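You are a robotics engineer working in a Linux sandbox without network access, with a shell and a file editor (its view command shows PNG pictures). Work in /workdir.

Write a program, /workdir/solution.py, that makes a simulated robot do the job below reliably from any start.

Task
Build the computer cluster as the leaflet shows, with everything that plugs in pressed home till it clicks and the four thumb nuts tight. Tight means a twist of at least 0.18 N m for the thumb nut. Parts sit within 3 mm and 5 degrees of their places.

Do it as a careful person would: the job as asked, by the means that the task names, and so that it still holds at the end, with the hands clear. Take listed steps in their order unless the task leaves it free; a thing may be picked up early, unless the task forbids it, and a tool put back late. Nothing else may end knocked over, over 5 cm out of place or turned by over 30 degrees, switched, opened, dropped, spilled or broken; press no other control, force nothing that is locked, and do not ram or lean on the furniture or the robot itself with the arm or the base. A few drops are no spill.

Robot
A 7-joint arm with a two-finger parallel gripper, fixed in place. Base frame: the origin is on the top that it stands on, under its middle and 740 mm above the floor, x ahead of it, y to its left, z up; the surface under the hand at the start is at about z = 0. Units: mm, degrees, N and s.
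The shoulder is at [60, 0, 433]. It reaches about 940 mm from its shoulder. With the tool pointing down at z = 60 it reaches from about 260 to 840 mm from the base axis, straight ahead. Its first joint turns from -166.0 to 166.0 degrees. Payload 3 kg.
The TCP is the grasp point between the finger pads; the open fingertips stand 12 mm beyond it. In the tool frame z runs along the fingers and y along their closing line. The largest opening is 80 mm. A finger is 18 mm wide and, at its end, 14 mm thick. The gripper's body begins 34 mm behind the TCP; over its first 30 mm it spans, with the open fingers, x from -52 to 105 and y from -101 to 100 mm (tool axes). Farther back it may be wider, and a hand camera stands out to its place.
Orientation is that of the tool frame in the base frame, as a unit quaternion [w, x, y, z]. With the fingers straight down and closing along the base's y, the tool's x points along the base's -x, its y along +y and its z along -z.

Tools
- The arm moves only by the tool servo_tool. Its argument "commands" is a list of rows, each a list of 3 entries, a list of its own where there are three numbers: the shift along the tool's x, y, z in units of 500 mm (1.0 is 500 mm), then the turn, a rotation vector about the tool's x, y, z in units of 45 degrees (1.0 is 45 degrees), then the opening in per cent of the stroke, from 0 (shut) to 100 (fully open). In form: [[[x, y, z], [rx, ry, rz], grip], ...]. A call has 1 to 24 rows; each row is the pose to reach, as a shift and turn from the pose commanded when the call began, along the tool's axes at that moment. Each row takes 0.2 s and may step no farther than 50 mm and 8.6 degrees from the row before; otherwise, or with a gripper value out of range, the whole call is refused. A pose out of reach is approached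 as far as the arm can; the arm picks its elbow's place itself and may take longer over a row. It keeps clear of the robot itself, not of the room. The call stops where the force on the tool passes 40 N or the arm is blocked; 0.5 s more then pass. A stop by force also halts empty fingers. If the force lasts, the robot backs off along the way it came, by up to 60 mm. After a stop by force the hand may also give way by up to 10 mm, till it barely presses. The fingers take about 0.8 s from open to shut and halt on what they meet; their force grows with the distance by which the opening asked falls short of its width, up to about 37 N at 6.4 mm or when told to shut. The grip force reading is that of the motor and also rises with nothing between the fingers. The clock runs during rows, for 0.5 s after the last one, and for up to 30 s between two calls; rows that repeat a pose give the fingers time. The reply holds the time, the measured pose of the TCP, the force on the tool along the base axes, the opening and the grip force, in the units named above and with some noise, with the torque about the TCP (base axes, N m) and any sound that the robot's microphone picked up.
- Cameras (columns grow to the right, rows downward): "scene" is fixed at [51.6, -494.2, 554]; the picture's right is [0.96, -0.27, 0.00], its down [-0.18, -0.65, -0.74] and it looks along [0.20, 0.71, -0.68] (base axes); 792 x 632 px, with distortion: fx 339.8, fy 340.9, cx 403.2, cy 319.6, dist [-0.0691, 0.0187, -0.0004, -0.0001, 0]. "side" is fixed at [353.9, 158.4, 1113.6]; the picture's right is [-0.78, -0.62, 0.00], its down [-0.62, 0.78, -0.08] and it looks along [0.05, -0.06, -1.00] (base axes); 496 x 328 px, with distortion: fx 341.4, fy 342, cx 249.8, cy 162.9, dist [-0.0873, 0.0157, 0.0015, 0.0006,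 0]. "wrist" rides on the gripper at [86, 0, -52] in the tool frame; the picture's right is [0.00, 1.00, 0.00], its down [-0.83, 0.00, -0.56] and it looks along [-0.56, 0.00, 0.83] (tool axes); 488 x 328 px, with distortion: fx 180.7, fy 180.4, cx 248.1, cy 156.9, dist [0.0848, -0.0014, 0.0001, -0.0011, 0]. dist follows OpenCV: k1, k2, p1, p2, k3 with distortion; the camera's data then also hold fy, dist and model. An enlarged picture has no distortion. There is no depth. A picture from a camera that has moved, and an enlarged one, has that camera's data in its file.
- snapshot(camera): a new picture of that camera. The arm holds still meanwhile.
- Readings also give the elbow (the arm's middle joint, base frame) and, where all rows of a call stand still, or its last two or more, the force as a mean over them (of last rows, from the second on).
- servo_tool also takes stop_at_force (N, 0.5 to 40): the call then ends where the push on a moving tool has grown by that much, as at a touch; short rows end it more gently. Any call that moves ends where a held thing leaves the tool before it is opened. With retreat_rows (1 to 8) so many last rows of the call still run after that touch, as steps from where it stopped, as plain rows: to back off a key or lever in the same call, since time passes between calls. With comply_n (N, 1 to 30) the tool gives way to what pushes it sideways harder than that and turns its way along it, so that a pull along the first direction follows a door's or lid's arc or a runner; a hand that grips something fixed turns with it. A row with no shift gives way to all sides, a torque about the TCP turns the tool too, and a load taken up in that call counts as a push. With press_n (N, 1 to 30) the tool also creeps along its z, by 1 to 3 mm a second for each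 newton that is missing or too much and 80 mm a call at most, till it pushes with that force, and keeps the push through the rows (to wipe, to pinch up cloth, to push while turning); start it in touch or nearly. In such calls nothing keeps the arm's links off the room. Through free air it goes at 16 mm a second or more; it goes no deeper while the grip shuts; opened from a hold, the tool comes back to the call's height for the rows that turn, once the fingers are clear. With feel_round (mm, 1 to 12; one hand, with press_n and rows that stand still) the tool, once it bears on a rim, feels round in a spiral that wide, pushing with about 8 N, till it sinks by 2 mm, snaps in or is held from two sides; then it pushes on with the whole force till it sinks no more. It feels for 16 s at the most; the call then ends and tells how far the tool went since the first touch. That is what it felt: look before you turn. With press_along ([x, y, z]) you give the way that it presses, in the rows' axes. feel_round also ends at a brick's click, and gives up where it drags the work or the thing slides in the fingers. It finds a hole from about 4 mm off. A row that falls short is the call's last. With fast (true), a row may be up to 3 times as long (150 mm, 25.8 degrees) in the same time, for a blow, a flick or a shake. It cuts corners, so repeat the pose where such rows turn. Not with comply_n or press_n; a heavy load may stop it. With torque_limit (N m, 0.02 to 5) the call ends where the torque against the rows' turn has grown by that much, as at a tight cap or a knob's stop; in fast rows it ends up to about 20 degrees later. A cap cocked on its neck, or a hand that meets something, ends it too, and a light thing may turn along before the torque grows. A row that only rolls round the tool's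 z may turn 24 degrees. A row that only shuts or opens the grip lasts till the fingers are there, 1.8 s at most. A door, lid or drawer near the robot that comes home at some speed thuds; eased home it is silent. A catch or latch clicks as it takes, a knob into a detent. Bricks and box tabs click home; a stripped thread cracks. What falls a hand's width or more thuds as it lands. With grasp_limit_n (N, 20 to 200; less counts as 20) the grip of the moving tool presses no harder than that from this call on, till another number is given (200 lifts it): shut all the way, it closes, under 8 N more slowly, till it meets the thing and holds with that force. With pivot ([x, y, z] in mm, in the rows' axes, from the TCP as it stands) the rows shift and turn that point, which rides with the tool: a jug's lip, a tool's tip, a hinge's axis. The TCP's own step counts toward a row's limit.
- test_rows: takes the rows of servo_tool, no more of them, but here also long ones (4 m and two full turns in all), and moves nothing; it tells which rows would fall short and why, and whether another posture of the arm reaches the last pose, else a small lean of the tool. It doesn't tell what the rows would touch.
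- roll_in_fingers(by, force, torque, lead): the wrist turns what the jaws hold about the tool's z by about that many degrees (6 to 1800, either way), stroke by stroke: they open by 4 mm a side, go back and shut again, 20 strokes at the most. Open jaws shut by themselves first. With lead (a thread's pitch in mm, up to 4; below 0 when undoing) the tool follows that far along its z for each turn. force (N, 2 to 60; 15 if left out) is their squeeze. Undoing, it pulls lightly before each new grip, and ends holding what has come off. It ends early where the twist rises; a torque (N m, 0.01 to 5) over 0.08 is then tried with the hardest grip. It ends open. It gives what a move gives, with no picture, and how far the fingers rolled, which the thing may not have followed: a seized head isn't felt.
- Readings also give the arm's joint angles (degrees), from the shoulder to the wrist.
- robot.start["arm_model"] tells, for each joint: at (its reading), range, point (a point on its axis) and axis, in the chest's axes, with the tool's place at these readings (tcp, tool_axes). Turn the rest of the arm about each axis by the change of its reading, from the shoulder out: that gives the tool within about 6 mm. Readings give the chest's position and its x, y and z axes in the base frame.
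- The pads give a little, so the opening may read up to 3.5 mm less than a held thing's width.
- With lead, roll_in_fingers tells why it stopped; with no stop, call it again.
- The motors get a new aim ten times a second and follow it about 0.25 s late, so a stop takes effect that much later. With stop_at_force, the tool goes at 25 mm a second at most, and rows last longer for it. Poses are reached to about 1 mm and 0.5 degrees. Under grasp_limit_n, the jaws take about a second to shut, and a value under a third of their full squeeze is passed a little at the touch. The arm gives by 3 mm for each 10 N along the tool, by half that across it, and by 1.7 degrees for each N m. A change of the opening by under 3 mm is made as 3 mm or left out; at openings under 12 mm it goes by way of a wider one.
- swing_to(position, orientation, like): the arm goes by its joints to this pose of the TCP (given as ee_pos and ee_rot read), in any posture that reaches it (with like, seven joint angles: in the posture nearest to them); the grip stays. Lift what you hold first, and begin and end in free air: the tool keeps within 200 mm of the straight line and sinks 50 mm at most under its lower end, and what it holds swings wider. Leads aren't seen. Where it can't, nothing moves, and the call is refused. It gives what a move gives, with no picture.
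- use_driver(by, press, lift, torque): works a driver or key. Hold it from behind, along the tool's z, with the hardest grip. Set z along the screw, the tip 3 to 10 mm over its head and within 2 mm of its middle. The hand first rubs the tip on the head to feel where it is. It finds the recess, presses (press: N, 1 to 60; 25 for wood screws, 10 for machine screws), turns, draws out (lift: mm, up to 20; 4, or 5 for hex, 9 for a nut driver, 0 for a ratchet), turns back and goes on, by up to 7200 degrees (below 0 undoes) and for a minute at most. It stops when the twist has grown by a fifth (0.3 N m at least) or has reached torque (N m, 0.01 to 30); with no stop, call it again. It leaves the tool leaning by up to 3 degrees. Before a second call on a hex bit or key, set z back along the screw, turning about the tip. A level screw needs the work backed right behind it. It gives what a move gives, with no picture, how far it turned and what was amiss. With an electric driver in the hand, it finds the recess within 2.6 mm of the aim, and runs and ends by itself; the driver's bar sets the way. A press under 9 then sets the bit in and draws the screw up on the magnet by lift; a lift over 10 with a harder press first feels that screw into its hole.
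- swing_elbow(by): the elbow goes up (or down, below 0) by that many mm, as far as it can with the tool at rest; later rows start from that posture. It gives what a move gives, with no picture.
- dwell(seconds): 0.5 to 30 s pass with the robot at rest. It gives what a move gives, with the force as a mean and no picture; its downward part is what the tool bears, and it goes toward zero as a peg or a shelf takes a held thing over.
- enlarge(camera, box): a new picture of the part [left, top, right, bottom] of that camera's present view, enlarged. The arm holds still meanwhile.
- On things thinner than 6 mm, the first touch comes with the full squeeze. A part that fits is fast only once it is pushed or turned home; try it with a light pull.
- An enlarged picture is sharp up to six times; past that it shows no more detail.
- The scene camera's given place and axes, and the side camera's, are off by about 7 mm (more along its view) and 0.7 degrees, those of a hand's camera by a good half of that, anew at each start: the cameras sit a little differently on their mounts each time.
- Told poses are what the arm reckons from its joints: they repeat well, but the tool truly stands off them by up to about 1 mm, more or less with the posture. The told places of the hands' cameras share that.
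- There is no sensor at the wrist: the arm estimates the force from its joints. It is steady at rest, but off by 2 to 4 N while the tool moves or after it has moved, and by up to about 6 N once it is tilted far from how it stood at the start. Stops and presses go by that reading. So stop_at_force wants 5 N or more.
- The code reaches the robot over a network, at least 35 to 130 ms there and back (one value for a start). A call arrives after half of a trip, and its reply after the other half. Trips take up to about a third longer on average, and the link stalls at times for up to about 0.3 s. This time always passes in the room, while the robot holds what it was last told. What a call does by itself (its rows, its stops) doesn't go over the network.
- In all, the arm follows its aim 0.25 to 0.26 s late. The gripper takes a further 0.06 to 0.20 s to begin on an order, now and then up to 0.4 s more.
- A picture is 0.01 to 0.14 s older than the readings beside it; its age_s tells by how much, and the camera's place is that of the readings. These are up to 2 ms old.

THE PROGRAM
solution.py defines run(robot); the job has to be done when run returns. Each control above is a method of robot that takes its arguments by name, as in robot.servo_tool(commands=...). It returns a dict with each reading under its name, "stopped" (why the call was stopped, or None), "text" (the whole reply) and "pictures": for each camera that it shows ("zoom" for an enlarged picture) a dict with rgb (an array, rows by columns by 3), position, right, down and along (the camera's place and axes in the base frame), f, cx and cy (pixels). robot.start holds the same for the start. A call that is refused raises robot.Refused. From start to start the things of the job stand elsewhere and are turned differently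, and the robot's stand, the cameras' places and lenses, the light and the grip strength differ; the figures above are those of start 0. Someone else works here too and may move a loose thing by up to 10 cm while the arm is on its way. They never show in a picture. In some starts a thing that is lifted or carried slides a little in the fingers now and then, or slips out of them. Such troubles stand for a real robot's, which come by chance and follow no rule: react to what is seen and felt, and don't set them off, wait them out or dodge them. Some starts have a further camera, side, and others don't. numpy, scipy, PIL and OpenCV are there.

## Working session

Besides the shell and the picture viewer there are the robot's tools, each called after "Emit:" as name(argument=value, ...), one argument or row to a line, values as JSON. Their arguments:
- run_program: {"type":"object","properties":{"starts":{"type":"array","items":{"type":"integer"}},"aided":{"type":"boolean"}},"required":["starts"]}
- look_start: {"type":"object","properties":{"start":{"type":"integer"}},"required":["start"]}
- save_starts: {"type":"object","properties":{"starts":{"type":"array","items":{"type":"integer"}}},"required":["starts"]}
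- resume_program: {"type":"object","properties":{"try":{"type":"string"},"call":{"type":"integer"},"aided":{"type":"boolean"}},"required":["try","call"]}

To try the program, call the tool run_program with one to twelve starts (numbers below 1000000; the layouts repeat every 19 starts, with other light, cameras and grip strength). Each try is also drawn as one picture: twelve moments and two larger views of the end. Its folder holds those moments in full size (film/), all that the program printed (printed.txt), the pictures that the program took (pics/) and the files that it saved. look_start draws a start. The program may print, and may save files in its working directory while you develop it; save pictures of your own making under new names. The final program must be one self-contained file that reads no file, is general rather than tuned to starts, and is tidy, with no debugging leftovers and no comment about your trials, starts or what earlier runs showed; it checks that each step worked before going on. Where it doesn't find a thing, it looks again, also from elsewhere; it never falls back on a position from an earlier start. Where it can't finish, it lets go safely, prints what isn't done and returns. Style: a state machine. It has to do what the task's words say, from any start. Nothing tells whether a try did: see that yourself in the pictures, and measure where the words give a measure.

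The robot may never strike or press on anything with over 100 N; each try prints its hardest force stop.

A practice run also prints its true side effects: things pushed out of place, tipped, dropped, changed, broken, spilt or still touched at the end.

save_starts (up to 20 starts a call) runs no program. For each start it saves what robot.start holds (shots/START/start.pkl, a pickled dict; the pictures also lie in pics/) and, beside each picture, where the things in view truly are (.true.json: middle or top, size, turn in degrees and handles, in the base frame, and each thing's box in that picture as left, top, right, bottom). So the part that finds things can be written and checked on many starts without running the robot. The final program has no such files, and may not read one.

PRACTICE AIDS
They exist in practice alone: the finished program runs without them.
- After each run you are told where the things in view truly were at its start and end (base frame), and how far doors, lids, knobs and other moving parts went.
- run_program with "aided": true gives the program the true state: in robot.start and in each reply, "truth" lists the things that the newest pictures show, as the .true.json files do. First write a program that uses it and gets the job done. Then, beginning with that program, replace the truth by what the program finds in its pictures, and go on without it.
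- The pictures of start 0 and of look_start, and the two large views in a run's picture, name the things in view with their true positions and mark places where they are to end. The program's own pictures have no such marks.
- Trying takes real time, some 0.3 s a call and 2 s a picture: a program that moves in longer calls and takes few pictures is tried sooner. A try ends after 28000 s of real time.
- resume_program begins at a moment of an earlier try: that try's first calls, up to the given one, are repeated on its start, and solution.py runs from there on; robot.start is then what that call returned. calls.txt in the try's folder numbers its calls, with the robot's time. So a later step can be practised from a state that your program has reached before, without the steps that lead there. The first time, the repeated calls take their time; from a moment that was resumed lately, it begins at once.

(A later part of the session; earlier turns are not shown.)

```bash
cd /workdir/dev; wc p*.py; cat p5_room.py
```

```text
   100    360   2773 p0_base.py
   267   1897  15029 p1_models.py
   344   2333  18846 p2_vision.py
   187   1276   9660 p3_search.py
   160   1105   8358 p4_body.py
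   251   1689  14390 p5_room.py
   367   2982  21898 p6_plan.py
    99    496   4529 p7_arm.py
   214   1431  12516 p8_eyes.py
   479   2612  23941 p9_job.py
  2468  16181 131940 total
# ----------------------------------------------------------------------------- room to move

FAR, AIR = 30.0, 22.0  # gaps that don't matter, and those that swings keep
COLUMN = 100.0  # the robot keeps its hand this far from its first axis
DOWN = pose(axes=np.diag([-1.0, 1.0, -1.0]))


def pointing(place, yaw, tilt=0.0):
    """A pose of the tool, fingers down, whose camera looks towards yaw; tilt raises its gaze."""
    return moved(turn(EZ, yaw) @ DOWN @ turn(EY, -tilt), place)


class Room:
    """The things round the robot, and the room that they leave it."""

    def __init__(self, chain):
        self.chain, self.things, self.refused = chain, [Thing("stand", UPRIGHT)], np.zeros((0, 7))
        self.table = None

    def of(self, *kinds):
        return [thing for thing in self.things if thing.kind in kinds]

    def but(self, *skipped):
        return [thing for thing in self.things if thing not in skipped]

    def near(self, thing, gap):
        """The other things that come within some gap of a thing."""
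        return [other for other in self.but(thing) if other.distance(carry(thing.at, thing.model.shell[::5])).min() < gap]

    def uppermost(self, host):
        """The last plate that was built onto a host, or the host itself."""
        plates = [plate for kind in ("deck", "board") for plate in self.of(kind) if plate.site and plate.root is host.root]
        return (plates + [host])[0]

    def shift(self, thing, at):
        """Gives a thing a new pose; what it carries or is built into goes along."""
        change = at @ inverse(thing.at)
        for other in self.things:
            if other is thing or other.root is thing.root and not (thing.site and thing.loose):
                other.at = change @ other.at

    def guess_table(self):
        """The table's frame lies about at the middle of the leaflet's lower edge, with y towards the wall."""
        at = self.of("leaflet")[0].at
        self.table = flat(*at[:2, 3], 0, heading(at[:, 0]))

    def fit_table(self, views):
        """Fits the table's outline to some pictures: first the edge at the wall, then the sides."""
        for offsets in (lattice([0], [-15, 0, 15], [0], np.linspace(-2.4, 2.4, 5)), lattice([-25, 0, 25], [0], [0], [0])):
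            fits = [fit(MODELS["table"], self.table @ flat(*offset), views, (20, 20, 0.01, 0.01, 0.01, 2), 10, self.things)
                    for offset in offsets]
            at, support = max(fits, key=lambda found: found[1])
            self.table = at if support > 0.15 else self.table
            log('table', at[:3, 3], heading(at[:, 0]), support)

    def on_table(self, points):
        return 0 * points if self.table is None else carry(inverse(self.table), points)

    def wall_gap(self, points):
        return WALL - self.on_table(points)[..., 1]

    def places(self, step, margin=0):
        """Places all over the part of the table that the arm can reach."""
        places = lattice(np.arange(-50, 1000, step), np.arange(-900, 900, step), [0.0])
        x, y, _ = self.on_table(places).T
        reach = np.linalg.norm((places - self.chain.shoulder)[:, :2], axis=1)
        inside = np.minimum(TABLE[0] / 2 - np.abs(x), TABLE[1] / 2 - np.abs(y - WALL + TABLE[1] / 2))
        return places[(inside > margin) & (reach < 900) & (reach > 90)]

    def hand_gaps(self, tools, opening, things, far=FAR):
        """How near the hand comes in each pose to each thing that is not far; None stands for the wall and the robot."""
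        hand, backs = hand_at(round(opening, 1)), inverse(tools)
        corners = carry(tools, hand.corners)
        balls = hand.distance(carry(backs, np.vstack([self.chain.trunk] + [thing.middle for thing in things]))).T
        trunk = balls[:Chain.TRUNK] - self.chain.radii[:Chain.TRUNK, None]
        column = np.linalg.norm((corners - self.chain.shoulder)[..., :2], axis=-1) - COLUMN
        gaps = {None: np.minimum(np.minimum(self.wall_gap(corners), column).min(1), trunk.min(0)).clip(None, FAR)}
        lo, hi = corners.min(1) - far, corners.max(1) + far
        for thing, distances in zip(things, balls[Chain.TRUNK:]):
            rows = distances < thing.model.radius + far
            if rows.any():
                points = carry(thing.at, thing.model.shell)
                rows &= ((points.max(0) > lo) & (points.min(0) < hi)).all(1)
            if rows.any():
                points = points[((points > lo[rows].min(0)) & (points < hi[rows].max(0))).all(1)]
                gaps[thing] = np.full(len(tools), FAR)
                gaps[thing][rows] = np.minimum(hand.distance(carry(backs[rows], points)).min(1, initial=FAR),
                                               thing.distance(corners[rows]).min(1))
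        return gaps

    def load_gaps(self, model, poses, things, far=FAR):
        """The same for a thing in the hand."""
        points = carry(poses, model.shell[::1 + len(model.shell) // 400])
        lo, hi = points.min(1) - far, points.max(1) + far
        gaps = {None: self.wall_gap(points).min(1).clip(None, FAR)}
        for thing in things:
            rows = ((thing.corners.max(0) > lo) & (thing.corners.min(0) < hi)).all(1)
            if rows.any():
                gaps[thing] = np.full(len(poses), FAR)
                gaps[thing][rows] = thing.distance(points[rows]).min(1).clip(None, FAR)
                if model.radius > 100:
                    studs = carry(inverse(poses[rows]) @ thing.at, thing.model.shell[::3])
                    gaps[thing][rows] = np.minimum(gaps[thing][rows], model.distance(studs).min(1))
        return gaps

    def arm_gap(self, q):
        """How near the arm's links come to anything, in each posture."""
        balls, radii = self.chain.balls(q)[:, Chain.TRUNK:], self.chain.radii[Chain.TRUNK:]
        gap = np.minimum(balls[..., 2], self.wall_gap(balls) - 8)
        for thing in self.of("stand", "leaflet", "base"):
            gap = np.minimum(gap, thing.distance(balls))
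        trunk = np.linalg.norm(balls[:, 3:, None] - self.chain.trunk, axis=-1) - self.chain.radii[:Chain.TRUNK]
        gap[:, 3:] = np.minimum(gap[:, 3:], trunk.min(-1))
        return (gap - radii).min(1)

    def allowed(self, q):
        """Which postures are unlike those that the robot has refused."""
        return (np.abs(q[:, None] - self.refused).max(-1) > 6).all(-1)

    def air(self, tools, opening, load):
        """The room all round the hand and its load (a thing and the tool's pose in its frame), in each pose."""
        things = self.but(load and load[0])
        gaps, corners = self.hand_gaps(tools, opening, things), carry(tools, hand_at(round(opening, 1)).corners)
        gaps = [gaps.pop(None) + 17, *gaps.values(), np.minimum(corners[..., 2], self.wall_gap(corners) + 6).min(1)]
        if load:
            model, poses = load[0].model, tools @ inverse(load[1])
            gaps += [*self.load_gaps(model, poses, things).values(), lowest(poses, model.corners)]
        return np.min(gaps, axis=0)

    def headroom(self, tool, opening, load):
        """How far the tool has to rise to be in free air."""
        rises = np.arange(0, 150, 15)
        air = self.air(np.array([moved(tool, rise * EZ) for rise in rises]), opening, load)
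        return rises[np.argmax(air > min(air.max() - 4, AIR))]

    def way_aloft(self, tool, up, opening, load):
        """The shifts by way of which a load is lifted; from under the stand it goes out sideways where there is most air."""
        def poses(rise, aside):
            shifts = np.vstack([np.linspace(rise, rise + aside, 6), rise + aside + np.outer(np.arange(15, 120, 15), EZ)])
            return np.array([moved(tool, by) for by in shifts])

        gaps = self.load_gaps(load[0].model, poses(up, 0 * EZ) @ inverse(load[1]), self.of("stand"))
        if all(gap.min() > 12 for thing, gap in gaps.items() if thing):
            return [up]
        ways = [(share * up, far * turn(EZ, yaw)[:3, 0]) for share in (0.9, 0.5) for far in (25, 50, 75) for yaw in range(0, 360, 30)]
        rise, aside = max(ways, key=lambda way: min(self.air(poses(*way), opening, load).min(), 18) - np.linalg.norm(way[1]) / 30)
        return [rise, rise + aside, up + aside]

    def air_at(self, q, opening, load):
        return np.minimum(self.air(self.chain.tool(q), opening, load), self.arm_gap(q) + 12)

    def swing_is_free(self, a, b, least, air, opening, load):
        """Whether the arm keeps some air, straight by its joints from one posture to another; least is due at the ends."""
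        corners = hand_at(STROKE).corners
        corners = np.vstack([corners, carry(inverse(load[1]), load[0].model.corners)]) if load else corners
        length = np.linalg.norm(np.diff(carry(self.chain.tool(np.linspace(a, b, 9)), corners), axis=0), axis=2).max(1).sum()
        way = np.linspace(0, length, 3 + int(length / air))
        due = np.minimum(np.minimum(least[0] + 0.1 * way, least[1] + 0.1 * way[::-1]), air)
        return (self.air_at(np.linspace(a, b, len(way)), opening, load) >= due).all()

    def refuges(self, q):
        """Postures like this one, ever farther out in the free air."""
        tool = self.chain.tool(q)
        out = unit((tool[:3, 3] - self.chain.shoulder) * [1, 1, 0])
        goals = [moved(tool, 35 * EZ), moved(tool, 80 * EZ), moved(tool, 70 * out)]
        goals += [self.midway(tool, z) for z in (tool[2, 3] + 10, 200, 340)]
        return [*self.bent(q, goals), *self.chain.eased([q - [0, 22, 0, 0, 0, 0, 0], np.r_[heading(out), HOME[1:6], q[6]]])]

    def midway(self, tool, height):
        """The tool's pose, moved to some height and to a handy distance from the robot."""
        out = (tool[:3, 3] - self.chain.shoulder) * [1, 1, 0]
        return moved(tool, unit(out) * np.clip(np.linalg.norm(out), 380, 560) - out + (height - tool[2, 3]) * EZ)

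    def bent(self, q, goals):
        return self.chain.eased(self.chain.solve(np.array(goals), np.tile(q, (len(goals), 1)), 15)[0])

    def route(self, a, b, opening, load):
        """The postures by way of which the arm gets from a to b, or None. In a tight place less air has to do."""
        low, random = self.chain.tool(np.array([a, b]))[:, 2, 3].min(), np.random.default_rng(len(self.refused))
        between = [stop for q in np.linspace(a, b, 5)[1:-1]
                   for stop in self.bent(q, [self.midway(self.chain.tool(q), low + rise) for rise in (10, 60, 130)])]
        stops = np.array(self.refuges(a) + between + self.refuges(b))
        for air, scatter in ((AIR, 8), (14, 16), (12, 25), (8, 0)):
            good = stops[self.allowed(stops) & (self.air_at(stops, opening, load) > air)]
            way = self.way_through(np.array([a, *good, b]), air, opening, load)
            if way:
                return [q for leg in zip(way, way[1:]) for q in self.chain.legs(*leg)]
            stops = np.vstack([stops, self.chain.eased(np.repeat([a, b], 2 * scatter, 0) + random.normal(0, scatter, (4 * scatter, 7)))])
        return None

    def way_through(self, stops, air, opening, load):
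        """The best free way from the first of some postures to the last, or None. A load is kept low."""
        @lru_cache(maxsize=None)
        def free(i, k):
            return self.swing_is_free(stops[i], stops[k], least[[i, k]], air, opening, load)

        least = self.air_at(stops, opening, load) - 4
        heights = lowest(self.chain.tool(stops) @ inverse(load[1]), load[0].model.corners).clip(0) if load else 0 * stops[:, 0]
        lengths = np.linalg.norm((stops[:, None] - stops) * [1, 1, 1, 1, 0.5, 0.5, 0.2], axis=-1)
        lengths = 20 + lengths * (1 + ((heights[:, None] + heights) / 140) ** 2)
        for _ in range(300):
            onward, way = dijkstra(lengths, indices=len(stops) - 1, return_predecessors=True)[1], [0]
            while onward[way[-1]] >= 0:
                way.append(onward[way[-1]])
            blocked = next((edge for edge in zip(way, way[1:]) if not free(*edge)), None)
            if not blocked:
                return list(stops[way]) if len(way) > 1 else None
            lengths[blocked] = lengths[blocked[::-1]] = 0
        return None

    def follow(self, paths, near):
        """For each path of the tool the best posture at its start from which the arm follows it, and its cost."""
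        paths = np.array(paths)
        starts, good = self.chain.postures(paths[:, 0], near)
        shape, q, good = good.shape, starts.reshape(-1, 7), good.ravel()
        cost = self.chain.strain(q)[0] + np.abs(q - near).max(1) / 200
        good &= self.allowed(q)
        for k in range(paths.shape[1]):
            q, there = self.chain.solve(np.repeat(paths[:, k], shape[1], 0), q, 4)
            good &= there & (self.chain.margin(q) > 3) & (self.arm_gap(q) > 5)
        cost = np.where(good, cost + self.chain.strain(q)[0], np.inf).reshape(shape)
        return starts[np.arange(len(paths)), cost.argmin(1)], cost.min(1)

    def over(self, thing):
        """The loose things that lie on a thing."""
        back, found = inverse(thing.at), []
        for other in self.but(thing):
            if other.loose and thing.distance(other.middle) < other.model.radius + 20:
                points = carry(other.at, other.model.shell)
                points = points[thing.distance(points) > 1]
                above = [thing.model.hides(carry(back, points + aside), carry(back, thing.middle - 1e5 * EZ))
                         for aside in 1.5 * lattice([-1, 1], [-1, 1], [0])]
                found += [other] * int(np.all(above, axis=0).sum() > 2)
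        return found

    def screens(self, thing, eye, spot):
        """The things that may hide some of a thing, round a spot, from an eye."""
        return [other for other in self.but(thing) if other.distance(np.linspace(eye, spot, 5)).min() < 60]

    def hidden(self, points, eye, things=()):
        """Which points the leaflet, the stand, the robot's trunk or some more things hide from an eye."""
        sight = unit(eye - points)[:, None]
        way = self.chain.trunk - points[:, None]
        behind = (np.linalg.norm(np.cross(way, sight), axis=-1) < self.chain.radii[:Chain.TRUNK]) & ((way * sight).sum(-1) > 0)
        behind = behind.any(1)
        for thing in [*self.of("stand", "leaflet"), *things]:
            back = inverse(thing.at)
            behind |= thing.model.hides(carry(back, points), carry(back, eye))
        return behind
```

```bash
cd /workdir/dev; cat p7_arm.py
```

```text
# ----------------------------------------------------------------------------- the robot's controls

class Fault(Exception):
    """A step did not work."""


class Arm:
    """Sends the robot its orders and keeps its last readings."""

    def __init__(self, robot):
        self.robot, self.chain, self.grip = robot, Chain(robot.start), 100.0
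        self.read(robot.start)
        self.lens = robot.start["pictures"]["wrist"]
        self.mount = np.eye(4)
        self.seat = inverse(self.tool) @ camera_of(self.lens)
        self.still = True

    def read(self, reply):
        w, x, y, z = reply["ee_rot"]
        self.tool = pose(reply["ee_pos"], Rotation.from_quat([x, y, z, w]).as_matrix())
        self.q, self.opening = np.array(reply["joint angles"]), reply["grip_width"]
        self.reply, self.still = reply, False
        return reply

    def rows(self, twists, **how):
        commands = [[(v[:3] / 500).tolist(), (v[3:] / 45).tolist(), self.grip] for v in np.array(twists, float)]
        return self.read(self.robot.servo_tool(commands=commands, **how))

    def step(self, way, pace=40.0, rest=0, **how):
        """Moves straight by a twist in the tool's frame, pace mm to a row, and rests for some rows."""
        count = np.ceil(max(np.linalg.norm(way[:3]) / pace, np.linalg.norm(way[3:]) / min(8, pace / 2), 1))
        count = int(min(count, 24 - rest))
        return self.rows([way * min(k / count, 1) for k in range(1, count + rest + 1)], **how)

    def glide(self, goal, pace=40.0, rest=0, **how):
        return self.step(twist(inverse(self.tool) @ goal), pace, rest, **how)

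    def settle(self, goal, **how):
        """Moves to a pose, and corrects what the servo leaves of the way."""
        for _ in range(3):
            if np.all(np.array(apart(self.tool, goal)) < (0.15, 0.12)) or self.glide(goal, 20, 1, **how)["stopped"]:
                break

    def roll(self, degrees, **how):
        """Turns the hand about its own axis. Gives how far it turned."""
        before = self.tool
        self.step(np.r_[np.zeros(5), degrees], **how)
        return heading((inverse(before) @ self.tool)[:, 0])

    def wait(self, rows=1, **how):
        return self.rows(np.zeros((rows, 6)), **how)

    def downward(self):
        """Straight down, in the tool's axes."""
        return (-self.tool[2, :3]).tolist()

    def press(self, force, rows, **how):
        return self.wait(rows, press_n=force, press_along=self.downward(), **how)

    def set_jaws(self, opening, **how):
        self.grip = float(np.clip(100 * opening / STROKE, 0, 100))
        self.wait(2, **how)

    def swing(self, goal, q, splits=3):
        """Goes by the joints to a pose in a posture; a swing that is refused is tried in halves. Gives whether it went."""
        x, y, z, w = Rotation.from_matrix(goal[:3, :3]).as_quat()
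        try:
            self.read(self.robot.swing_to(position=goal[:3, 3].tolist(), orientation=[w, x, y, z], like=q.tolist()))
        except self.robot.Refused:
            middle = (self.q + q) / 2
            return splits > 0 and self.swing(self.chain.tool(middle), middle, splits - 1) and self.swing(goal, q, splits - 1)
        return not self.reply["stopped"] and apart(self.tool, goal)[0] < 10

    def pixel(self, points, tool):
        """Where points show in the camera's plain picture."""
        c = carry(inverse(tool @ self.seat @ self.mount), points)
        ray = c[..., :2] / np.maximum(c[..., 2:], 1)
        bulge = 1 + self.lens["dist"][0] * (ray * ray).sum(-1, keepdims=True)
        return ray * bulge * self.lens["f"] + [self.lens["cx"], self.lens["cy"]]

    def picture(self, pixel, zoom):
        """An enlarged picture round a pixel of the plain one."""
        if not self.still:
            self.wait()
        size = np.array(self.lens["rgb"].shape[1::-1])
        half = size / np.clip(zoom, 1.05, 6) / 2
        middle = np.clip(pixel, half, size - half)
        box = np.r_[middle - half, middle + half].round().astype(int).tolist()
        reply = self.robot.enlarge(camera="wrist", box=box)
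        self.still = True
        return View(reply["pictures"]["zoom"], self.tool, self.opening, self.seat, self.mount)

    def picture_of(self, points):
        """The closest picture that holds all these points."""
        pixels, size = self.pixel(points, self.tool), self.lens["rgb"].shape[1::-1]
        lo, hi = np.clip(pixels.min(0), 0, size), np.clip(pixels.max(0), 0, size)
        return self.picture((lo + hi) / 2, (size / (hi - lo + 6)).min())
```

```bash
cd /workdir/dev; cat p8_eyes.py
```

```text
# ----------------------------------------------------------------------------- going and looking

class Worker(Arm):
    """The arm in its room: it gets about and looks at things."""

    def __init__(self, robot):
        super().__init__(robot)
        self.room, self.white, self.absent = Room(self.chain), None, []
        self.load, self.imprint, self.width = None, None, 0.0

    def rise_to_air(self):
        rise = self.room.headroom(self.tool, self.opening, self.load)
        if rise:
            self.glide(moved(self.tool, rise * EZ), 15)
            self.check_load()

    def travel(self, goal, q):
        """Goes to a pose of the tool in some posture: straight up into free air, across by the joints, and straight down."""
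        self.rise_to_air()
        drop = self.room.headroom(goal, self.opening, self.load)
        high = moved(goal, drop * EZ)
        q = self.room.bent(q, [high])[0] if drop else q
        stops = self.room.route(self.q, q, self.opening, self.load)
        log('   travel', drop, stops and len(stops))
        for stop, tool in [(stop, self.chain.tool(stop)) for stop in (stops or [])[:-1]] + [(q, high)]:
            there = stops is not None and self.swing(tool, stop)
            self.check_load()
            if not there:
                self.room.refused = np.vstack([self.room.refused, stop])
                raise Fault("the arm did not get through")
        if drop and self.glide(goal, 15, stop_at_force=12)["stopped"]:
            raise Fault("the hand met something")

    def check_load(self):
        if self.load and self.opening < self.width - 4:
            raise Fault(f"the {self.load[0].kind} is not in the fingers")

    def picture(self, pixel, zoom):
        view = super().picture(pixel, zoom)
        view.prepare(self.white, self.room.hidden)
        return view

    def survey(self, station, tiles, places, reach=640):
        """Pictures of some places from high above a station, out to some reach; tiles of them fill the camera's width."""
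        views, size = [], np.array(self.lens["rgb"].shape[1::-1])
        out = (station - self.chain.shoulder) * [1, 1, 0]
        eye = self.chain.shoulder * [1, 1, 0] + unit(out) * np.clip(np.linalg.norm(out), 330, 520) + 530 * EZ
        tools = [pointing(0 * EZ, heading(out) + roll) for roll in (-95, 0, 95)]
        tools = np.array([moved(tool, eye - (tool @ self.seat)[:3, 3]) for tool in tools])
        tools = tools[np.argsort(np.linalg.norm(tools[:, :3, 0] - self.tool[:3, 0], axis=1))]
        places = places[~self.room.hidden(places, eye) & (np.linalg.norm((places - eye)[:, :2], axis=1) < reach)]
        pixels = np.array([self.pixel(places, tool) for tool in tools])
        aside = np.abs(pixels / size - [0.5, 0.4]).max(-1)
        for tool, row in zip(tools, aside):
            row += hand_at(STROKE).hides(carry(inverse(tool), places), self.seat[:3, 3], 4)
        covered = aside.min(0) > 0.5
        for k, tool in enumerate(tools):
            (q,), (cost,) = self.room.follow([[tool]], self.q)
            if cost == np.inf or (~covered & (aside.argmin(0) == k)).sum() < 3:
                continue
            self.travel(tool, q)
            for tile in lattice(*(spread(0, end, end / tiles) for end in size)):
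                seen = (np.abs(pixels[k] - tile) <= size / tiles / 2).all(1) & (aside[k] < 1)
                if (seen & ~covered & (aside.argmin(0) == k)).sum() > 2:
                    views.append(self.picture(tile, 0.94 * tiles))
                    covered |= seen
        return views

    def look_round(self, points, height, count):
        """Pictures of some points from several sides, the TCP about height away from them."""
        middle, views = points.mean(0), []
        tools = np.array([moved(lean @ pointing(height * EZ, yaw), middle) for lean in LEANS for yaw in range(0, 360, 45)])
        tools = tools[self.room.air(tools, self.opening, self.load) > 15]
        eyes = (tools @ self.seat)[:, :3, 3]
        cost = np.array([6 * self.room.hidden(points, eye).mean() for eye in eyes]) + 3 * (1 + tools[:, 2, 2])
        for _ in range(count):
            q, effort = self.room.follow(tools[:, None], self.q)
            best = np.argmin(cost + effort)
            if cost[best] + effort[best] == np.inf:
                raise Fault("no place to look from")
            self.travel(tools[best], q[best])
            views.append(self.picture_of(points))
            cost += np.array([max(0, 36 - angle(eye - middle, eyes[best] - middle)) / 6 for eye in eyes])
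        return views

    def calibrate(self, place):
        """Finds the board near a place and, from pictures of it, how the camera sits on its mount. Gives whether it did."""
        views = self.look_round(place + 135 * carry(np.array(SPINS), [EX])[:, 0], 250, 2)
        board = best_of([recognise("board", [UPRIGHT], place, [view], []) for view in views])
        keep('board', views, [board])
        log('board', board.middle, board.score)
        if board.score < FAINT:
            return False
        model, views = board.model, self.look_round(board.corners, 250, 4) + self.look_round(board.corners, 150, 4)
        for reach in (10.0, 3.0, 1.5):
            marks, fits = model.corners * [0.6, 0.6, 1], []
            for view in views:
                at = polish(model, board.at, [view], (reach / 2,) * 3 + (0.01, 0.01, reach / 5), 0.4 * reach) if reach > 5 else board.at
                at, support = fit(model, at, [view], (30, 30, 30, 1, 1, 30), min(reach, 4))
                fits.append((view.project(carry(at, marks)), support / view.scale(board.middle)))

            def errors(x):
                at, rows = board.at @ untwist(x[6:]), []
                for view, (pixels, weight) in zip(views, fits):
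                    view.aim(untwist(x[:6]))
                    rows += list(weight * (view.project(carry(at, marks)) - pixels).ravel())
                return np.r_[rows, x[:6] / [20, 20, 20, 2, 2, 2], 0.5 * carry(at, model.corners[::2])[:, 2]]

            x = least_squares(errors, np.r_[twist(self.mount), np.zeros(6)], loss="soft_l1", f_scale=0.2).x
            miss = np.median(np.abs(errors(x)))
            self.mount, board.at = untwist(x[:6]), board.at @ untwist(x[6:])
        log('calib', x[:6], miss, np.array([w * v.scale(board.middle) for v, (_, w) in zip(views, fits)]))
        self.room.things += [board] * int(miss < 0.4)
        return miss < 0.4

    def find(self, wanted, views, rests=1, places=None):
        """Adds to the room the things of some kinds that these pictures show; one that was absent is the same again."""
        room, places = self.room, places or self.room.places
        for view in views:
            view.discount(room.things)
        plates = [] if set(wanted) & set(FURNITURE) else room.things
        found = hunt(wanted, rests, lambda step: grounded(places(step), plates), views, room.things)
        for new in found:
            thing = next((old for old in self.absent if old.kind == new.kind), new)
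            self.absent = [old for old in self.absent if old is not thing]
            room.things.append(thing)
            sides = HALF_TURNS if thing.kind in ("base", "deck") else [UPRIGHT]
            room.shift(thing, min((new.at @ side for side in sides), key=lambda at: apart(at, thing.at)[1]))
            thing.score, thing.doubt = new.score, DOUBT
        return found

    def look_closely(self, thing):
        """Measures a thing anew from near by. Gives whether it is still about where it was believed to be."""
        kind, model, others = thing.kind, thing.model, self.room.but(thing)
        if kind in FURNITURE:
            views = self.look_round(thing.corners, 200, 3)
            scatter = (4, 4, 2, 1.5, 1.5, 2) if thing.loose else (5, 5, 0.01, 0.01, 0.01, 2.5)
        else:
            views = self.look_round(thing.middle + lattice([-1, 1], [-1, 1], [0]) * (model.radius + 12), 125, 2)
            scatter = (3, 3, 3, 5, 5, 5)
        for view in views:
            view.discount(others)
        if thing.site:
            at, support = fit(model, thing.at, views, (3, 3, 1, 1, 1, 2) if thing.loose else (9, 9, 1, 0.3, 0.3, 5), 3, self.room.near(thing, 20))
            keep(f'close {kind}', views, [Thing(kind, at)])
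            log('close in site', kind, round(support, 2), twist(inverse(thing.at) @ at))
            if support > (0.5 if thing.loose else 0.62):
                self.room.shift(thing, at)
                thing.doubt = 0.0
                return True
            thing.site = None if thing.loose else thing.site
        found = judged(kind, polish(model, thing.at, views, scatter, 2, lambda poses: oddness(kind, poses)), views, others)
        if found.score < SURE and thing.loose:
            found = best_of([found, recognise(kind, rests_of(kind), thing.middle, views, others)])
        found = best_of([found, *(judged(kind, at, views, others) for at in reversals(found))])
        keep(f'close {kind}', views, [found])
        log('close', kind, found.middle, round(found.score, 2), 'moved', np.array(apart(thing.at, found.at)), 'up', found.at[2])
        if found.score < (FAIR if thing.loose else 0.4):
            return False
        self.room.shift(thing, levelled(found))
        thing.doubt, thing.score = 0.0, max(found.score, SURE)
        return True

    def match(self, thing, view, spot, doubt, reach=2.5, aside=0.0):
        """The pose of a thing that best fits one picture round a spot, and how well; it may lie some mm aside."""
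        if self.load:
            self.load[0].at = self.tool @ inverse(self.load[1])
        covers = self.room.screens(thing, view.eye, spot)
        frame = pose(spot, thing.at[:3, :3] if thing.kind in FURNITURE else AXES)
        at, support = fit(thing.model, thing.at, [view], doubt, reach, covers, frame)
        for offset in lattice([-aside, 0, aside], [-aside, 0, aside], [0]):
            if offset.any() and support < 0.55:
                other, better = fit(thing.model, moved(thing.at, offset), [view], doubt, reach, covers, frame)
                at, support = (other, better) if better > support + 0.08 else (at, support)
        keep(f'glance {thing.kind}', [view], [Thing(thing.kind, at)] + ([self.load[0]] if self.load else []))
        log('glance', thing.kind, round(support, 2), carry(at @ inverse(thing.at), spot) - spot, twist(inverse(thing.at) @ at)[3:])
        return at, support

    def glance(self, thing, doubt):
        """The same, for a new picture of the whole thing from where the hand is."""
        return self.match(thing, self.picture_of(thing.corners), thing.middle, doubt)

    def load_picture(self):
        """A picture of the thing in the hand."""
        self.check_load()
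        thing, grip = self.load
        thing.at = self.tool @ inverse(grip)
        view = self.picture_of(thing.corners)
        view.prepare(self.white, None)
        return view

    def note_load(self, view, doubt=0.4):
        """Measures how the thing lies between the fingers, and notes how it looks there."""
        thing, before = self.load[0], self.load[0].at
        covers = self.room.screens(thing, view.eye, thing.middle)
        thing.at, support = fit(thing.model, thing.at, [view], doubt * np.array([1, 0.5, 1, 1, 3, 1]), 1.2, covers, self.tool)
        self.load, self.imprint = (thing, inverse(thing.at) @ self.tool), Imprint(thing.model, thing.at, view, covers)
        keep(f'note {thing.kind}', [view], [thing])
        log('note', thing.kind, round(support, 2), twist(inverse(self.tool) @ thing.at @ inverse(before) @ self.tool), self.opening)

    def track_load(self, view=None, doubt=1):
        """Follows the thing between the fingers. Gives whether it has slid; if it can't be followed it is in doubt."""
        view, thing = view or self.load_picture(), self.load[0]
        before, corners = thing.at, thing.corners
        at, likeness = self.imprint.find(thing.at, view, self.room.screens(thing, view.eye, thing.middle), doubt)
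        if likeness > 0.4:
            thing.at, self.load = at, (thing, inverse(at) @ self.tool)
        slid = np.linalg.norm(thing.corners - corners, axis=1).max() > 1.5 or (likeness <= 0.4 and not thing.doubt)
        thing.doubt = thing.doubt if likeness > 0.4 else DOUBT
        keep(f'load {thing.kind}', [view], [thing])
        log('load', thing.kind, round(likeness, 2), twist(inverse(self.tool) @ thing.at @ inverse(before) @ self.tool)[[0, 2, 4]], self.opening, 'SLID' * int(slid))
        return slid
```

```bash
cd /workdir/dev; cat p9_job.py
```

```text
# ----------------------------------------------------------------------------- the job

STOCK = [{"deck": 1}, {"base": 1}, {"card tray": 1}, {"power tray": 1}, *({colour: 1} for colour in CARD_COLOURS),
         {"nut": 4}, {"fuse": 1}, {"drive": 4, "power": 1}, {"spacer": 4}]
SPACER_FOOT = BOARD_SEAT + BOARD_TOP
DECK_FOOT = SPACER_FOOT + 60
NUT_FOOT = DECK_FOOT + DECK_TOP
STATIONS = [[(x, -170) for x in (300, 0, -300)], [(x, -330) for x in (-450, -150, 150, 450)], [(x, 0) for x in (480, 280, -280, -480)]]
LOOKOUTS = [(400, 100, 0), (350, -250, 0), (250, 400, 0)]
PITCH, THREAD_START, RUN_DOWN, TIGHT = 1.0, 7.0, 2250, 0.2
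LAST_JOINT = np.eye(7)[6]
ROLL_READING = "joints allow a turn about the tool's z of"
PATIENCE = 60


def leaflet_steps(room):
    """The steps in their order, each a list of a kind of part and its site."""
    def socket(kind, place):
        return kind, Site("goal", board, shift(*place, SOCKET_TOP) @ alike(kind), -MODELS[kind].lo[2])

    def on_studs(kind, at):
        return kind, Site("goal", base, at @ alike(kind), STUD_TOP - at[2, 3], roll=15 * (kind == "nut"))

    (base,), (board,) = room.of("base"), room.of("board")
    side = max(HALF_TURNS, key=lambda side: (base.at @ side)[:, 1] @ room.table[:, 1])
    return [[on_studs("board", side @ shift(z=BOARD_SEAT))],
            [socket(colour, place) for colour, place in CARD_SOCKETS.items()],
            [socket("drive", place) for place in DRIVE_SOCKETS],
            [socket("fuse", FUSE_SOCKET)], [socket("power", POWER_SOCKET)],
            [on_studs("spacer", shift(*stud, SPACER_FOOT)) for stud in STUDS],
            [on_studs("deck", shift(z=DECK_FOOT))],
            [on_studs("nut", shift(*stud, NUT_FOOT)) for stud in STUDS]]


class Builder(Worker):
    """The state machine. Each state is a method that gives the next one."""

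    def __init__(self, robot):
        super().__init__(robot)
        self.steps, self.thing, self.goals, self.move, self.stop = [], None, [], None, None
        self.calibrated, self.first_views, self.lost, self.crowd, self.flaws = False, [], [], [], []
        self.surveys, self.searches, self.attempts, self.misses, self.troubles, self.balks = 0, 0, 0, 0, 0, Counter()

    def run(self, state):
        while state:
            mark(self, state)
            try:
                state = state()
            except (Fault, self.robot.Refused) as fault:
                log('FAULT', fault)
                self.troubles += 1
                state = self.recover if self.troubles < PATIENCE + 20 else None
        self.report()

    # --- learning where things are

    def rise(self):
        self.glide(moved(self.tool, 100 * EZ))
        return self.choose

    def balance(self, views):
        self.white = table_colour(views)
        for view in views:
            view.prepare(self.white, self.room.hidden)
        return views

    def find_leaflet(self):
        """The leaflet shows where the table is."""
        self.first_views = self.survey(np.array(LOOKOUTS[self.troubles % len(LOOKOUTS)]), 2, self.room.places(25), 2000)
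        if not self.first_views or not self.find({"leaflet": 1}, self.balance(self.first_views)):
            raise Fault("the leaflet was not seen")
        if self.place_leaflet() < 0.42 - 0.02 * self.troubles:
            self.room.things, self.room.table = self.room.of("stand"), None
            raise Fault("the leaflet was not seen well")
        return self.choose

    def place_leaflet(self):
        """Fits the leaflet to the first pictures. Its printed cells repeat, so it may stand one aside. Gives its score."""
        room, (leaflet,) = self.room, self.room.of("leaflet")
        for along, across, yaw in ((101, 8, 2.5), (8, 8, 2.5), (4, 4, 1.2)):
            room.guess_table()
            starts = [room.table @ flat(*offset) @ inverse(room.table) @ leaflet.at
                      for offset in lattice([-along, 0, along], [-across, 0, across], [0], [-yaw, 0, yaw])]
            found = best_of([judged("leaflet", at, self.first_views, []) for at in starts])
            leaflet.at, leaflet.score = found.at, found.score
        log('leaflet', leaflet.at[:3, 3], heading(leaflet.at[:, 0]), leaflet.score)
        room.guess_table()
        return leaflet.score

    def survey_table(self):
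        """Pictures of the whole table, from other stations each time."""
        stations = STATIONS[self.surveys % len(STATIONS)]
        self.surveys += 1
        return [view for station in stations for view in self.survey(carry(self.room.table, [*station, 0]), 5, self.room.places(25))]

    def take_stock(self):
        """Finds the board, calibrates the camera on it, and then finds all the rest."""
        self.room.things = self.room.of("stand", "leaflet")
        views = self.balance(self.survey_table())
        for view in views:
            view.discount(self.room.things)
        if not any(map(self.calibrate, sightings("board", [UPRIGHT], self.room.places, views, 1))):
            raise Fault("the board was not seen well")
        self.calibrated = True
        for view in views + self.first_views:
            view.aim(self.mount)
        self.place_leaflet()
        self.room.of("leaflet")[0].doubt, self.first_views = DOUBT / 2, []
        self.room.fit_table(views)
        for wanted in STOCK:
            self.find(wanted, views, 2 if "spacer" in wanted else 1)
        return self.choose

    def missing(self):
        """How many things of each kind aren't known."""
        return sum(map(Counter, STOCK), Counter(board=1)) - Counter(thing.kind for thing in self.room.things)

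    def search_table(self):
        self.searches += 1
        views = self.survey_table()
        for kind, count in self.missing().items():
            self.find({kind: count}, views, len(rests_of(kind)))
        return self.choose

    def search_near(self):
        """Looks for a thing round where it was last. One that is fixed and doesn't show elsewhere is still there."""
        def places(step):
            found = self.room.places(step)
            return found[np.linalg.norm((found - middle)[:, :2], axis=1) < 190]

        thing = self.lost[-1]
        middle, aside = thing.middle, 90 * unit(np.cross(EZ, thing.middle - self.chain.shoulder))
        views = [view for station in (middle - aside, middle + aside) for view in self.survey(station, 5, places(25))]
        self.lost.pop()
        keep(f'near {thing.kind}', views, [thing])
        if not self.find({thing.kind: 1}, views, len(rests_of(thing.kind)), places) and not thing.loose:
            self.absent.remove(thing)
            self.room.things.append(thing)
            thing.doubt = 0.0
        return self.choose

    def lose(self, thing):
        """Takes a thing out of the room. If it was really seen there, it will be looked for near by."""
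        self.room.things.remove(thing)
        self.absent.append(thing)
        self.lost += [thing] * int(thing.score > FAIR or not thing.loose)
        self.troubles += 1

    def inspect(self):
        if not self.look_closely(self.thing):
            self.lose(self.thing)
        return self.choose

    # --- deciding

    def open_sites(self):
        """For each step that is not done, what is left of it."""
        filled = [thing.site for thing in self.room.things + self.absent]
        return [left for step in self.steps for left in [[(kind, site) for kind, site in step if site not in filled]] if left]

    def choose(self):
        """Finds what to do next: to look for something, or to move a part of the present step or what is in its way."""
        room = self.room
        if self.steps and not self.open_sites() or self.troubles > PATIENCE:
            return self.finish
        if not self.calibrated:
            return self.take_stock if room.of("leaflet") else self.find_leaflet
        if self.lost:
            return self.search_near
        self.thing = next((thing for thing in room.things if thing.loose and thing.score < 0.55), None)
        if self.thing:
            return self.inspect
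        if self.missing() and self.surveys < 2:
            return self.search_table
        parts = []
        if room.of("base") and room.of("board"):
            if not self.steps:
                self.steps = leaflet_steps(room)
                self.crowd = [thing for thing in room.near(room.of("base")[0], 70) if thing.loose and thing.kind != "board"]
            if self.crowd:
                return self.clear_base
            parts = [thing for thing in room.of(*dict(self.open_sites()[0])) if thing.loose]
            parts.sort(key=lambda part: (len(part.failed) // 2, not part.site, len(room.over(part)), -part.moves, part.doubt, -part.score))
            state = next(filter(None, map(self.prepare, parts)), None)
            if state:
                return state
        if self.missing() and self.searches < len(STATIONS):
            return self.search_table
        self.thing = next((thing for thing in room.things if thing.doubt and thing.kind not in ("stand", "leaflet")), None)
        return self.inspect if self.thing else next(filter(None, map(self.prepare_drag, parts)), self.uncover)

    def clear_base(self):
        """Before building, gets a part away from the base if the cluster would leave no room to take it."""
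        thing = self.crowd[-1]
        if thing in self.room.things and thing.moves < 3 and cornered(self.room, thing, self.q):
            log('CORNERED', thing.kind, thing.middle)
            state = self.prepare(thing, aside=True) or self.prepare_drag(thing)
            if state:
                return state
        self.crowd.pop()
        return self.choose

    def prepare_drag(self, thing):
        self.thing, self.move = thing, not thing.site and thing.drags < 8 and plan_drag(self.room, thing, self.q)
        return self.drag if self.move else None

    def drag(self):
        """Drags or pushes a part that can't be taken where it lies some way aside."""
        thing, ((above, _, start, *_, end), q, on_top, _) = self.thing, self.move
        log('DRAG', thing.kind, on_top, start[:3, 2:].T, (end - start)[:3, 3])
        thing.drags += 1
        self.set_jaws(0)
        self.travel(above, q)
        if not self.glide(moved(start, 3 * on_top * EZ), 10, stop_at_force=8)["stopped"]:
            if on_top:
                self.press(8, 8)
            how = dict(press_n=8, press_along=self.downward()) if on_top else dict(stop_at_force=15)
            self.glide(moved(self.tool, (end - start)[:3, 3]), 5, **how)
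            thing.at = moved(thing.at, (self.tool - start)[:3, 3] * [1, 1, 0])
        self.glide(moved(self.tool, HOVER / 2 * EZ), 15)
        self.distrust([thing, *self.room.near(thing, 20)])
        return self.inspect

    def uncover(self):
        """While something is missing, moves the things that lie highest, as it may be under them."""
        covers = [thing for thing in self.room.things if thing.loose and not thing.moves and not thing.site and self.missing()]
        covers.sort(key=lambda thing: -np.sort(thing.corners[:, 2])[3])
        state = next(filter(None, (self.prepare(thing, aside=True) for thing in covers[:4])), None)
        self.searches = len(STATIONS) - 1
        return state or self.finish

    def prepare(self, thing, waiting=(), aside=False):
        """The state that gets a thing on its way, or first deals with what hinders that. None if there is none."""
        room, waiting = self.room, (*waiting, thing)
        if thing.doubt:
            self.thing = thing
            return self.inspect
        for other in room.over(thing):
            state = other not in waiting and self.prepare(other, waiting)
            if state:
                return state
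        goals = [] if aside else [site for kind, site in self.open_sites()[0] if kind == thing.kind][:1]
        while len(waiting) < 7:
            move = next_move(room, thing, goals, self.q, waiting)
            if not move:
                break
            host = move.stops[1].site.host
            if host and room.uppermost(host).doubt:
                return self.prepare(room.uppermost(host))
            blockers = [other for stop in move.stops for other in stop.blockers]
            if not blockers:
                self.thing, self.goals, self.move = thing, goals, move
                return self.pick
            state = self.prepare(blockers[0], waiting)
            if state:
                return state
            waiting += (blockers[0],)
        return None

    # --- moving a thing

    def hover(self, at, grip, height):
        tool = at @ grip
        return moved(tool, way_up(tool) * height)

    def pick(self):
        thing, (_, grip, self.width, (start, self.stop)) = self.thing, self.move
        log('PICK', thing.kind, describe(self.move))
        thing.at, self.attempts, self.misses = start.at, 0, 0
        thing.failed.append(grip)
        self.set_jaws(self.width + 2 * PLAY)
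        self.travel(self.hover(thing.at, grip, HOVER), start.q)
        at, support = self.glance(thing, (2, 2, 0.3, 0.3, 0.3, 2))
        if support < 0.33 or np.linalg.norm(carry(at, thing.model.middle) - thing.middle) > 3.5:
            raise Fault(f"the {thing.kind} is not where it was")
        self.settle(self.hover(at, grip, 22), stop_at_force=10)
        if self.glide(at @ grip, rest=1, stop_at_force=10)["stopped"] and apart(self.tool, at @ grip)[0] < 5:
            self.glide(self.hover(at, grip, 1), 2, 1, stop_at_force=10)
        if apart(self.tool, at @ grip)[0] > 2.5:
            raise Fault(f"the fingers did not get round the {thing.kind}")
        off = twist(inverse(at @ grip) @ self.tool)
        log('at grip', off)
        self.set_jaws(0)
        self.distrust(self.room.near(thing, 4))
        thing.site, self.load = None, (thing, grip @ untwist(off * [1, 0, 1, 0, 1, 0]))
        if abs(self.opening - self.width + 1) > 3:
            raise Fault(f"the fingers did not close on the {thing.kind}")
        self.note_load(self.load_picture(), 0.05)
        return self.lift

    def lift(self):
        start = self.tool
        for by in self.room.way_aloft(start, way_up(start) * HOVER, self.opening, self.load):
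            self.glide(moved(start, by), 10)
        view = self.load_picture()
        slid = self.track_load(view)
        self.note_load(view)
        return self.replan if slid else self.bring

    def distrust(self, things):
        for thing in things:
            thing.doubt = DOUBT if thing.loose else thing.doubt

    def replan(self):
        """Finds where the thing in the hand can go as it is held now; after some attempts it is only put down."""
        thing, grip = self.load
        self.attempts += 1
        sure = not any(self.room.uppermost(site.host).doubt for site in self.goals)
        goals = self.goals if sure and self.attempts < 5 and self.troubles <= PATIENCE else []
        move = next_move(self.room, thing, goals, self.q, self.room.things, Grips([grip], [self.width], [0.0], [0]))
        if not move or self.attempts > 7:
            self.stop = Stop(Site("table", None, []), moved(thing.at, -thing.corners[:, 2].min() * EZ), self.q, [])
            return self.put_down
        self.stop, = move.stops
        log('REPLAN', thing.kind, describe(move))
        return self.bring

    def bring(self):
        site = self.stop.site
        self.travel(self.hover(self.stop.at, self.load[1], site.depth + HOVER), self.stop.q)
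        if site.host:
            return self.align
        return self.replan if self.track_load() and self.attempts < 7 else self.put_down

    def put_down(self):
        thing, grip = self.load
        if not self.glide(self.hover(self.stop.at, grip, 8), 20, stop_at_force=8)["stopped"]:
            self.glide(self.hover(self.stop.at, grip, -0.5 - 15 * bool(thing.doubt)), 2, stop_at_force=6)
        if thing.kind in FURNITURE and self.standoff() > 3:
            self.press(10, 24)
        thing.moves += 1
        return self.release

    def align(self):
        """Closes in on the site, with the load and the host in the same camera's view."""
        room, thing, site = self.room, self.load[0], self.stop.site
        plate, doubt = room.uppermost(site.host), (1.5, 1.5, 0.4, 0.1, 0.1, 0.5)
        local = min(site.local, key=lambda local: np.abs(site.host.at @ local - self.stop.at).sum())
        span = np.maximum(thing.model.hi - thing.model.middle, 30) + 10
        for height in (25, 4):
            self.settle(site.host.at @ local @ shift(z=site.depth + height) @ self.load[1], stop_at_force=10)
            if self.track_load():
                return self.replan
            around = carry(site.host.at @ local, lattice([-span[0], span[0]], [-span[1], span[1]], [0, site.depth]))
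            view, spot = self.picture_of(around), around.mean(0)
            if height > 20:
                at, support = self.match(plate, view, spot, doubt, aside=4)
                if support < 0.43 and self.balks[site] < 2:
                    self.balks[site] += 1
                    plate.doubt = DOUBT
                    raise Fault(f"the {plate.kind} is not where it was")
                room.shift(plate, at if support > 0.4 else plate.at)
            if height < 20 or plate is not site.host:
                at, support = self.match(site.host, view, spot, doubt, 1.5)
                room.shift(site.host, at if support > 0.4 else site.host.at)
        self.stop = self.stop._replace(at=site.host.at @ local)
        return self.insert

    def standoff(self):
        """How high the load is above its site."""
        log('   standoff', twist(inverse(self.stop.at) @ self.tool @ inverse(self.load[1]))[:3], self.reply['force'])
        return (inverse(self.stop.at) @ self.tool @ inverse(self.load[1]))[2, 3]

    def clicked(self):
        return any(sound in self.reply.get("heard", "") for sound in ("snap", "click"))

    def insert(self):
        """Lowers the load into its site, feels for the opening if it meets the rim, and presses a plug home."""
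        (thing, grip), site = self.load, self.stop.site
        plug = site.use == "goal" and thing.kind in PLUGS
        rim = 2.5 if plug else THREAD_START if thing.kind == "nut" else 1.5
        self.settle(self.stop.at @ shift(z=site.depth + 2) @ grip, stop_at_force=10)
        self.glide(self.stop.at @ grip, 2, stop_at_force=6)
        self.check_load()
        if self.standoff() > rim:
            self.press(28 if plug else 10, 4, feel_round=3)
            log('felt', self.reply.get('the tool went since the first touch'))
        if thing.kind in FURNITURE and rim < self.standoff() < site.depth - 5:
            self.press(8, 24)
        for force in (26, 30) * plug:
            if not self.clicked() and -2 < self.standoff() < site.depth - 1:
                self.press(force, 12)
        self.check_load()
        home = self.clicked() if plug else self.standoff() < rim + 0.5
        if site.use == "holder":
            self.track_load()
        if not home or thing.doubt:
            self.misses += 1
            self.glide(self.stop.at @ shift(z=site.depth + 30) @ grip, 5)
            self.room.uppermost(site.host).doubt = DOUBT * (self.misses > 1)
            thing.doubt = DOUBT if self.misses > 1 else thing.doubt
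            raise Fault(f"the {thing.kind} did not go in")
        thing.site = site
        return self.tighten if thing.kind == "nut" else self.release

    def roll_room(self, way):
        """How far the last joint alone can roll the hand, one way or the other."""
        rolls, told = np.arange(5, 330, 5), np.max(way * np.array(self.reply.get(ROLL_READING, (90, -90))))
        q = self.q + way * np.outer(rolls, LAST_JOINT)
        things = [thing for thing in self.room.things if thing.root is not self.load[0].root]
        gaps = self.room.hand_gaps(self.chain.tool(q), self.width + 2 * PLAY, things, 12)
        free = np.min([gaps.pop(None) + 15, self.chain.margin(q), told - rolls, *gaps.values()], axis=0) >= 3
        return way * rolls[free.cumprod() > 0].max(initial=5)

    def tighten(self):
        """Runs the nut down by strokes of the last joint, and turns on till three strokes in a row meet the twist at once."""
        def twirl(roll, turned):
            if not self.swing(axis @ turn(EZ, roll) @ shift(z=min(turned / 360 * PITCH, height)), q + roll * LAST_JOINT, 0):
                ends[int(roll > 0)] *= 0.8

        q, height, ends, turned, stalls = self.q, self.standoff(), [self.roll_room(-1), self.roll_room(1)], 0.0, 0
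        axis = pointing(np.r_[(self.tool @ inverse(self.load[1]))[:2, 3], self.tool[2, 3]], heading(-self.tool[:, 0]))
        log('ends', ends, self.reply.get(ROLL_READING))
        for _ in range(90):
            roll = self.q[6] - q[6]
            if turned < RUN_DOWN - 5:
                stroke = min(ends[1] - roll, RUN_DOWN - turned)
                twirl(roll + stroke, turned + stroke)
                gained = self.q[6] - q[6] - roll
            else:
                gained = self.roll(min(ends[1] - roll, 60), torque_limit=TIGHT)
                stalls = stalls + 1 if self.reply["stopped"] and gained < 20 else 0
            turned += gained
            log('stroke', round(gained), round(turned), stalls, self.reply['torque'][2], self.reply['force'], self.tool[:3, 3] - axis[:3, 3])
            if stalls > 2 or turned > 1.5 * RUN_DOWN:
                break
            self.set_jaws(self.width + 2 * PLAY)
            twirl(max(ends[0], min(-60, ends[1] - RUN_DOWN + turned)), turned)
            self.set_jaws(0)
            self.check_load()
        self.flaws += ["a thumb nut did not come tight"] * (stalls < 3)
        return self.release

    def release(self):
        (thing, grip), site = self.load, self.stop.site
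        thing.at, self.load = self.stop.at if thing.site else self.tool @ inverse(grip), None
        self.set_jaws(self.width + 2 * site.play)
        log('opened', twist(inverse(self.stop.at @ grip) @ self.tool)[:3], self.reply['force'])
        self.glide(moved(self.tool, way_up(self.tool) * (site.depth + HOVER)), 15)
        thing.doubt = DOUBT if thing.loose or thing.kind in FURNITURE else 0.0
        if site.use == "holder":
            thing.at = thing.at @ shift(z=-DROP)
            at, support = self.glance(thing, (1.5, 1.5, 0.5, 1, 1, 2))
            plain = support > 0.5 and not self.attempts and abs(grip[1, 1]) > 0.9
            thing.at, thing.doubt = (at, 0.0) if plain else (thing.at, DOUBT)
        if any(kind == "deck" for step in self.open_sites()[:1] for kind, _ in step):
            self.room.of("board")[0].doubt = DOUBT
        if site.host and self.attempts < 4:
            thing.failed, self.searches = thing.failed[:-1], 0
        return self.choose

    def recover(self):
        """Backs away, and distrusts what was known of the thing in work."""
        if self.load and abs(self.opening - self.width + 1) > 3:
            thing, grip = self.load
            thing.at, thing.site, self.load = self.tool @ inverse(grip), None, None
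            self.lose(thing)
            self.distrust(other for other in self.room.things if other.distance(thing.middle * [1, 1, 0]) < 60)
            self.set_jaws(max(self.opening, self.width) + 2 * PLAY)
        self.rise_to_air()
        if self.load:
            self.track_load(doubt=3)
            return self.replan
        self.distrust([self.thing] if self.thing else [])
        return self.choose

    def finish(self):
        self.rise_to_air()

    def report(self):
        left = Counter(kind for step in self.open_sites() for kind, _ in step)
        flaws = self.flaws + [f"{count} x {kind} not built in" for kind, count in left.items()]
        flaws += ["the board or the base was not found"] * (not self.steps)
        print("Not done: " + "; ".join(flaws) if flaws else "The cluster is built.")


def run(robot):
    builder = Builder(robot)
    builder.run(builder.rise)
```

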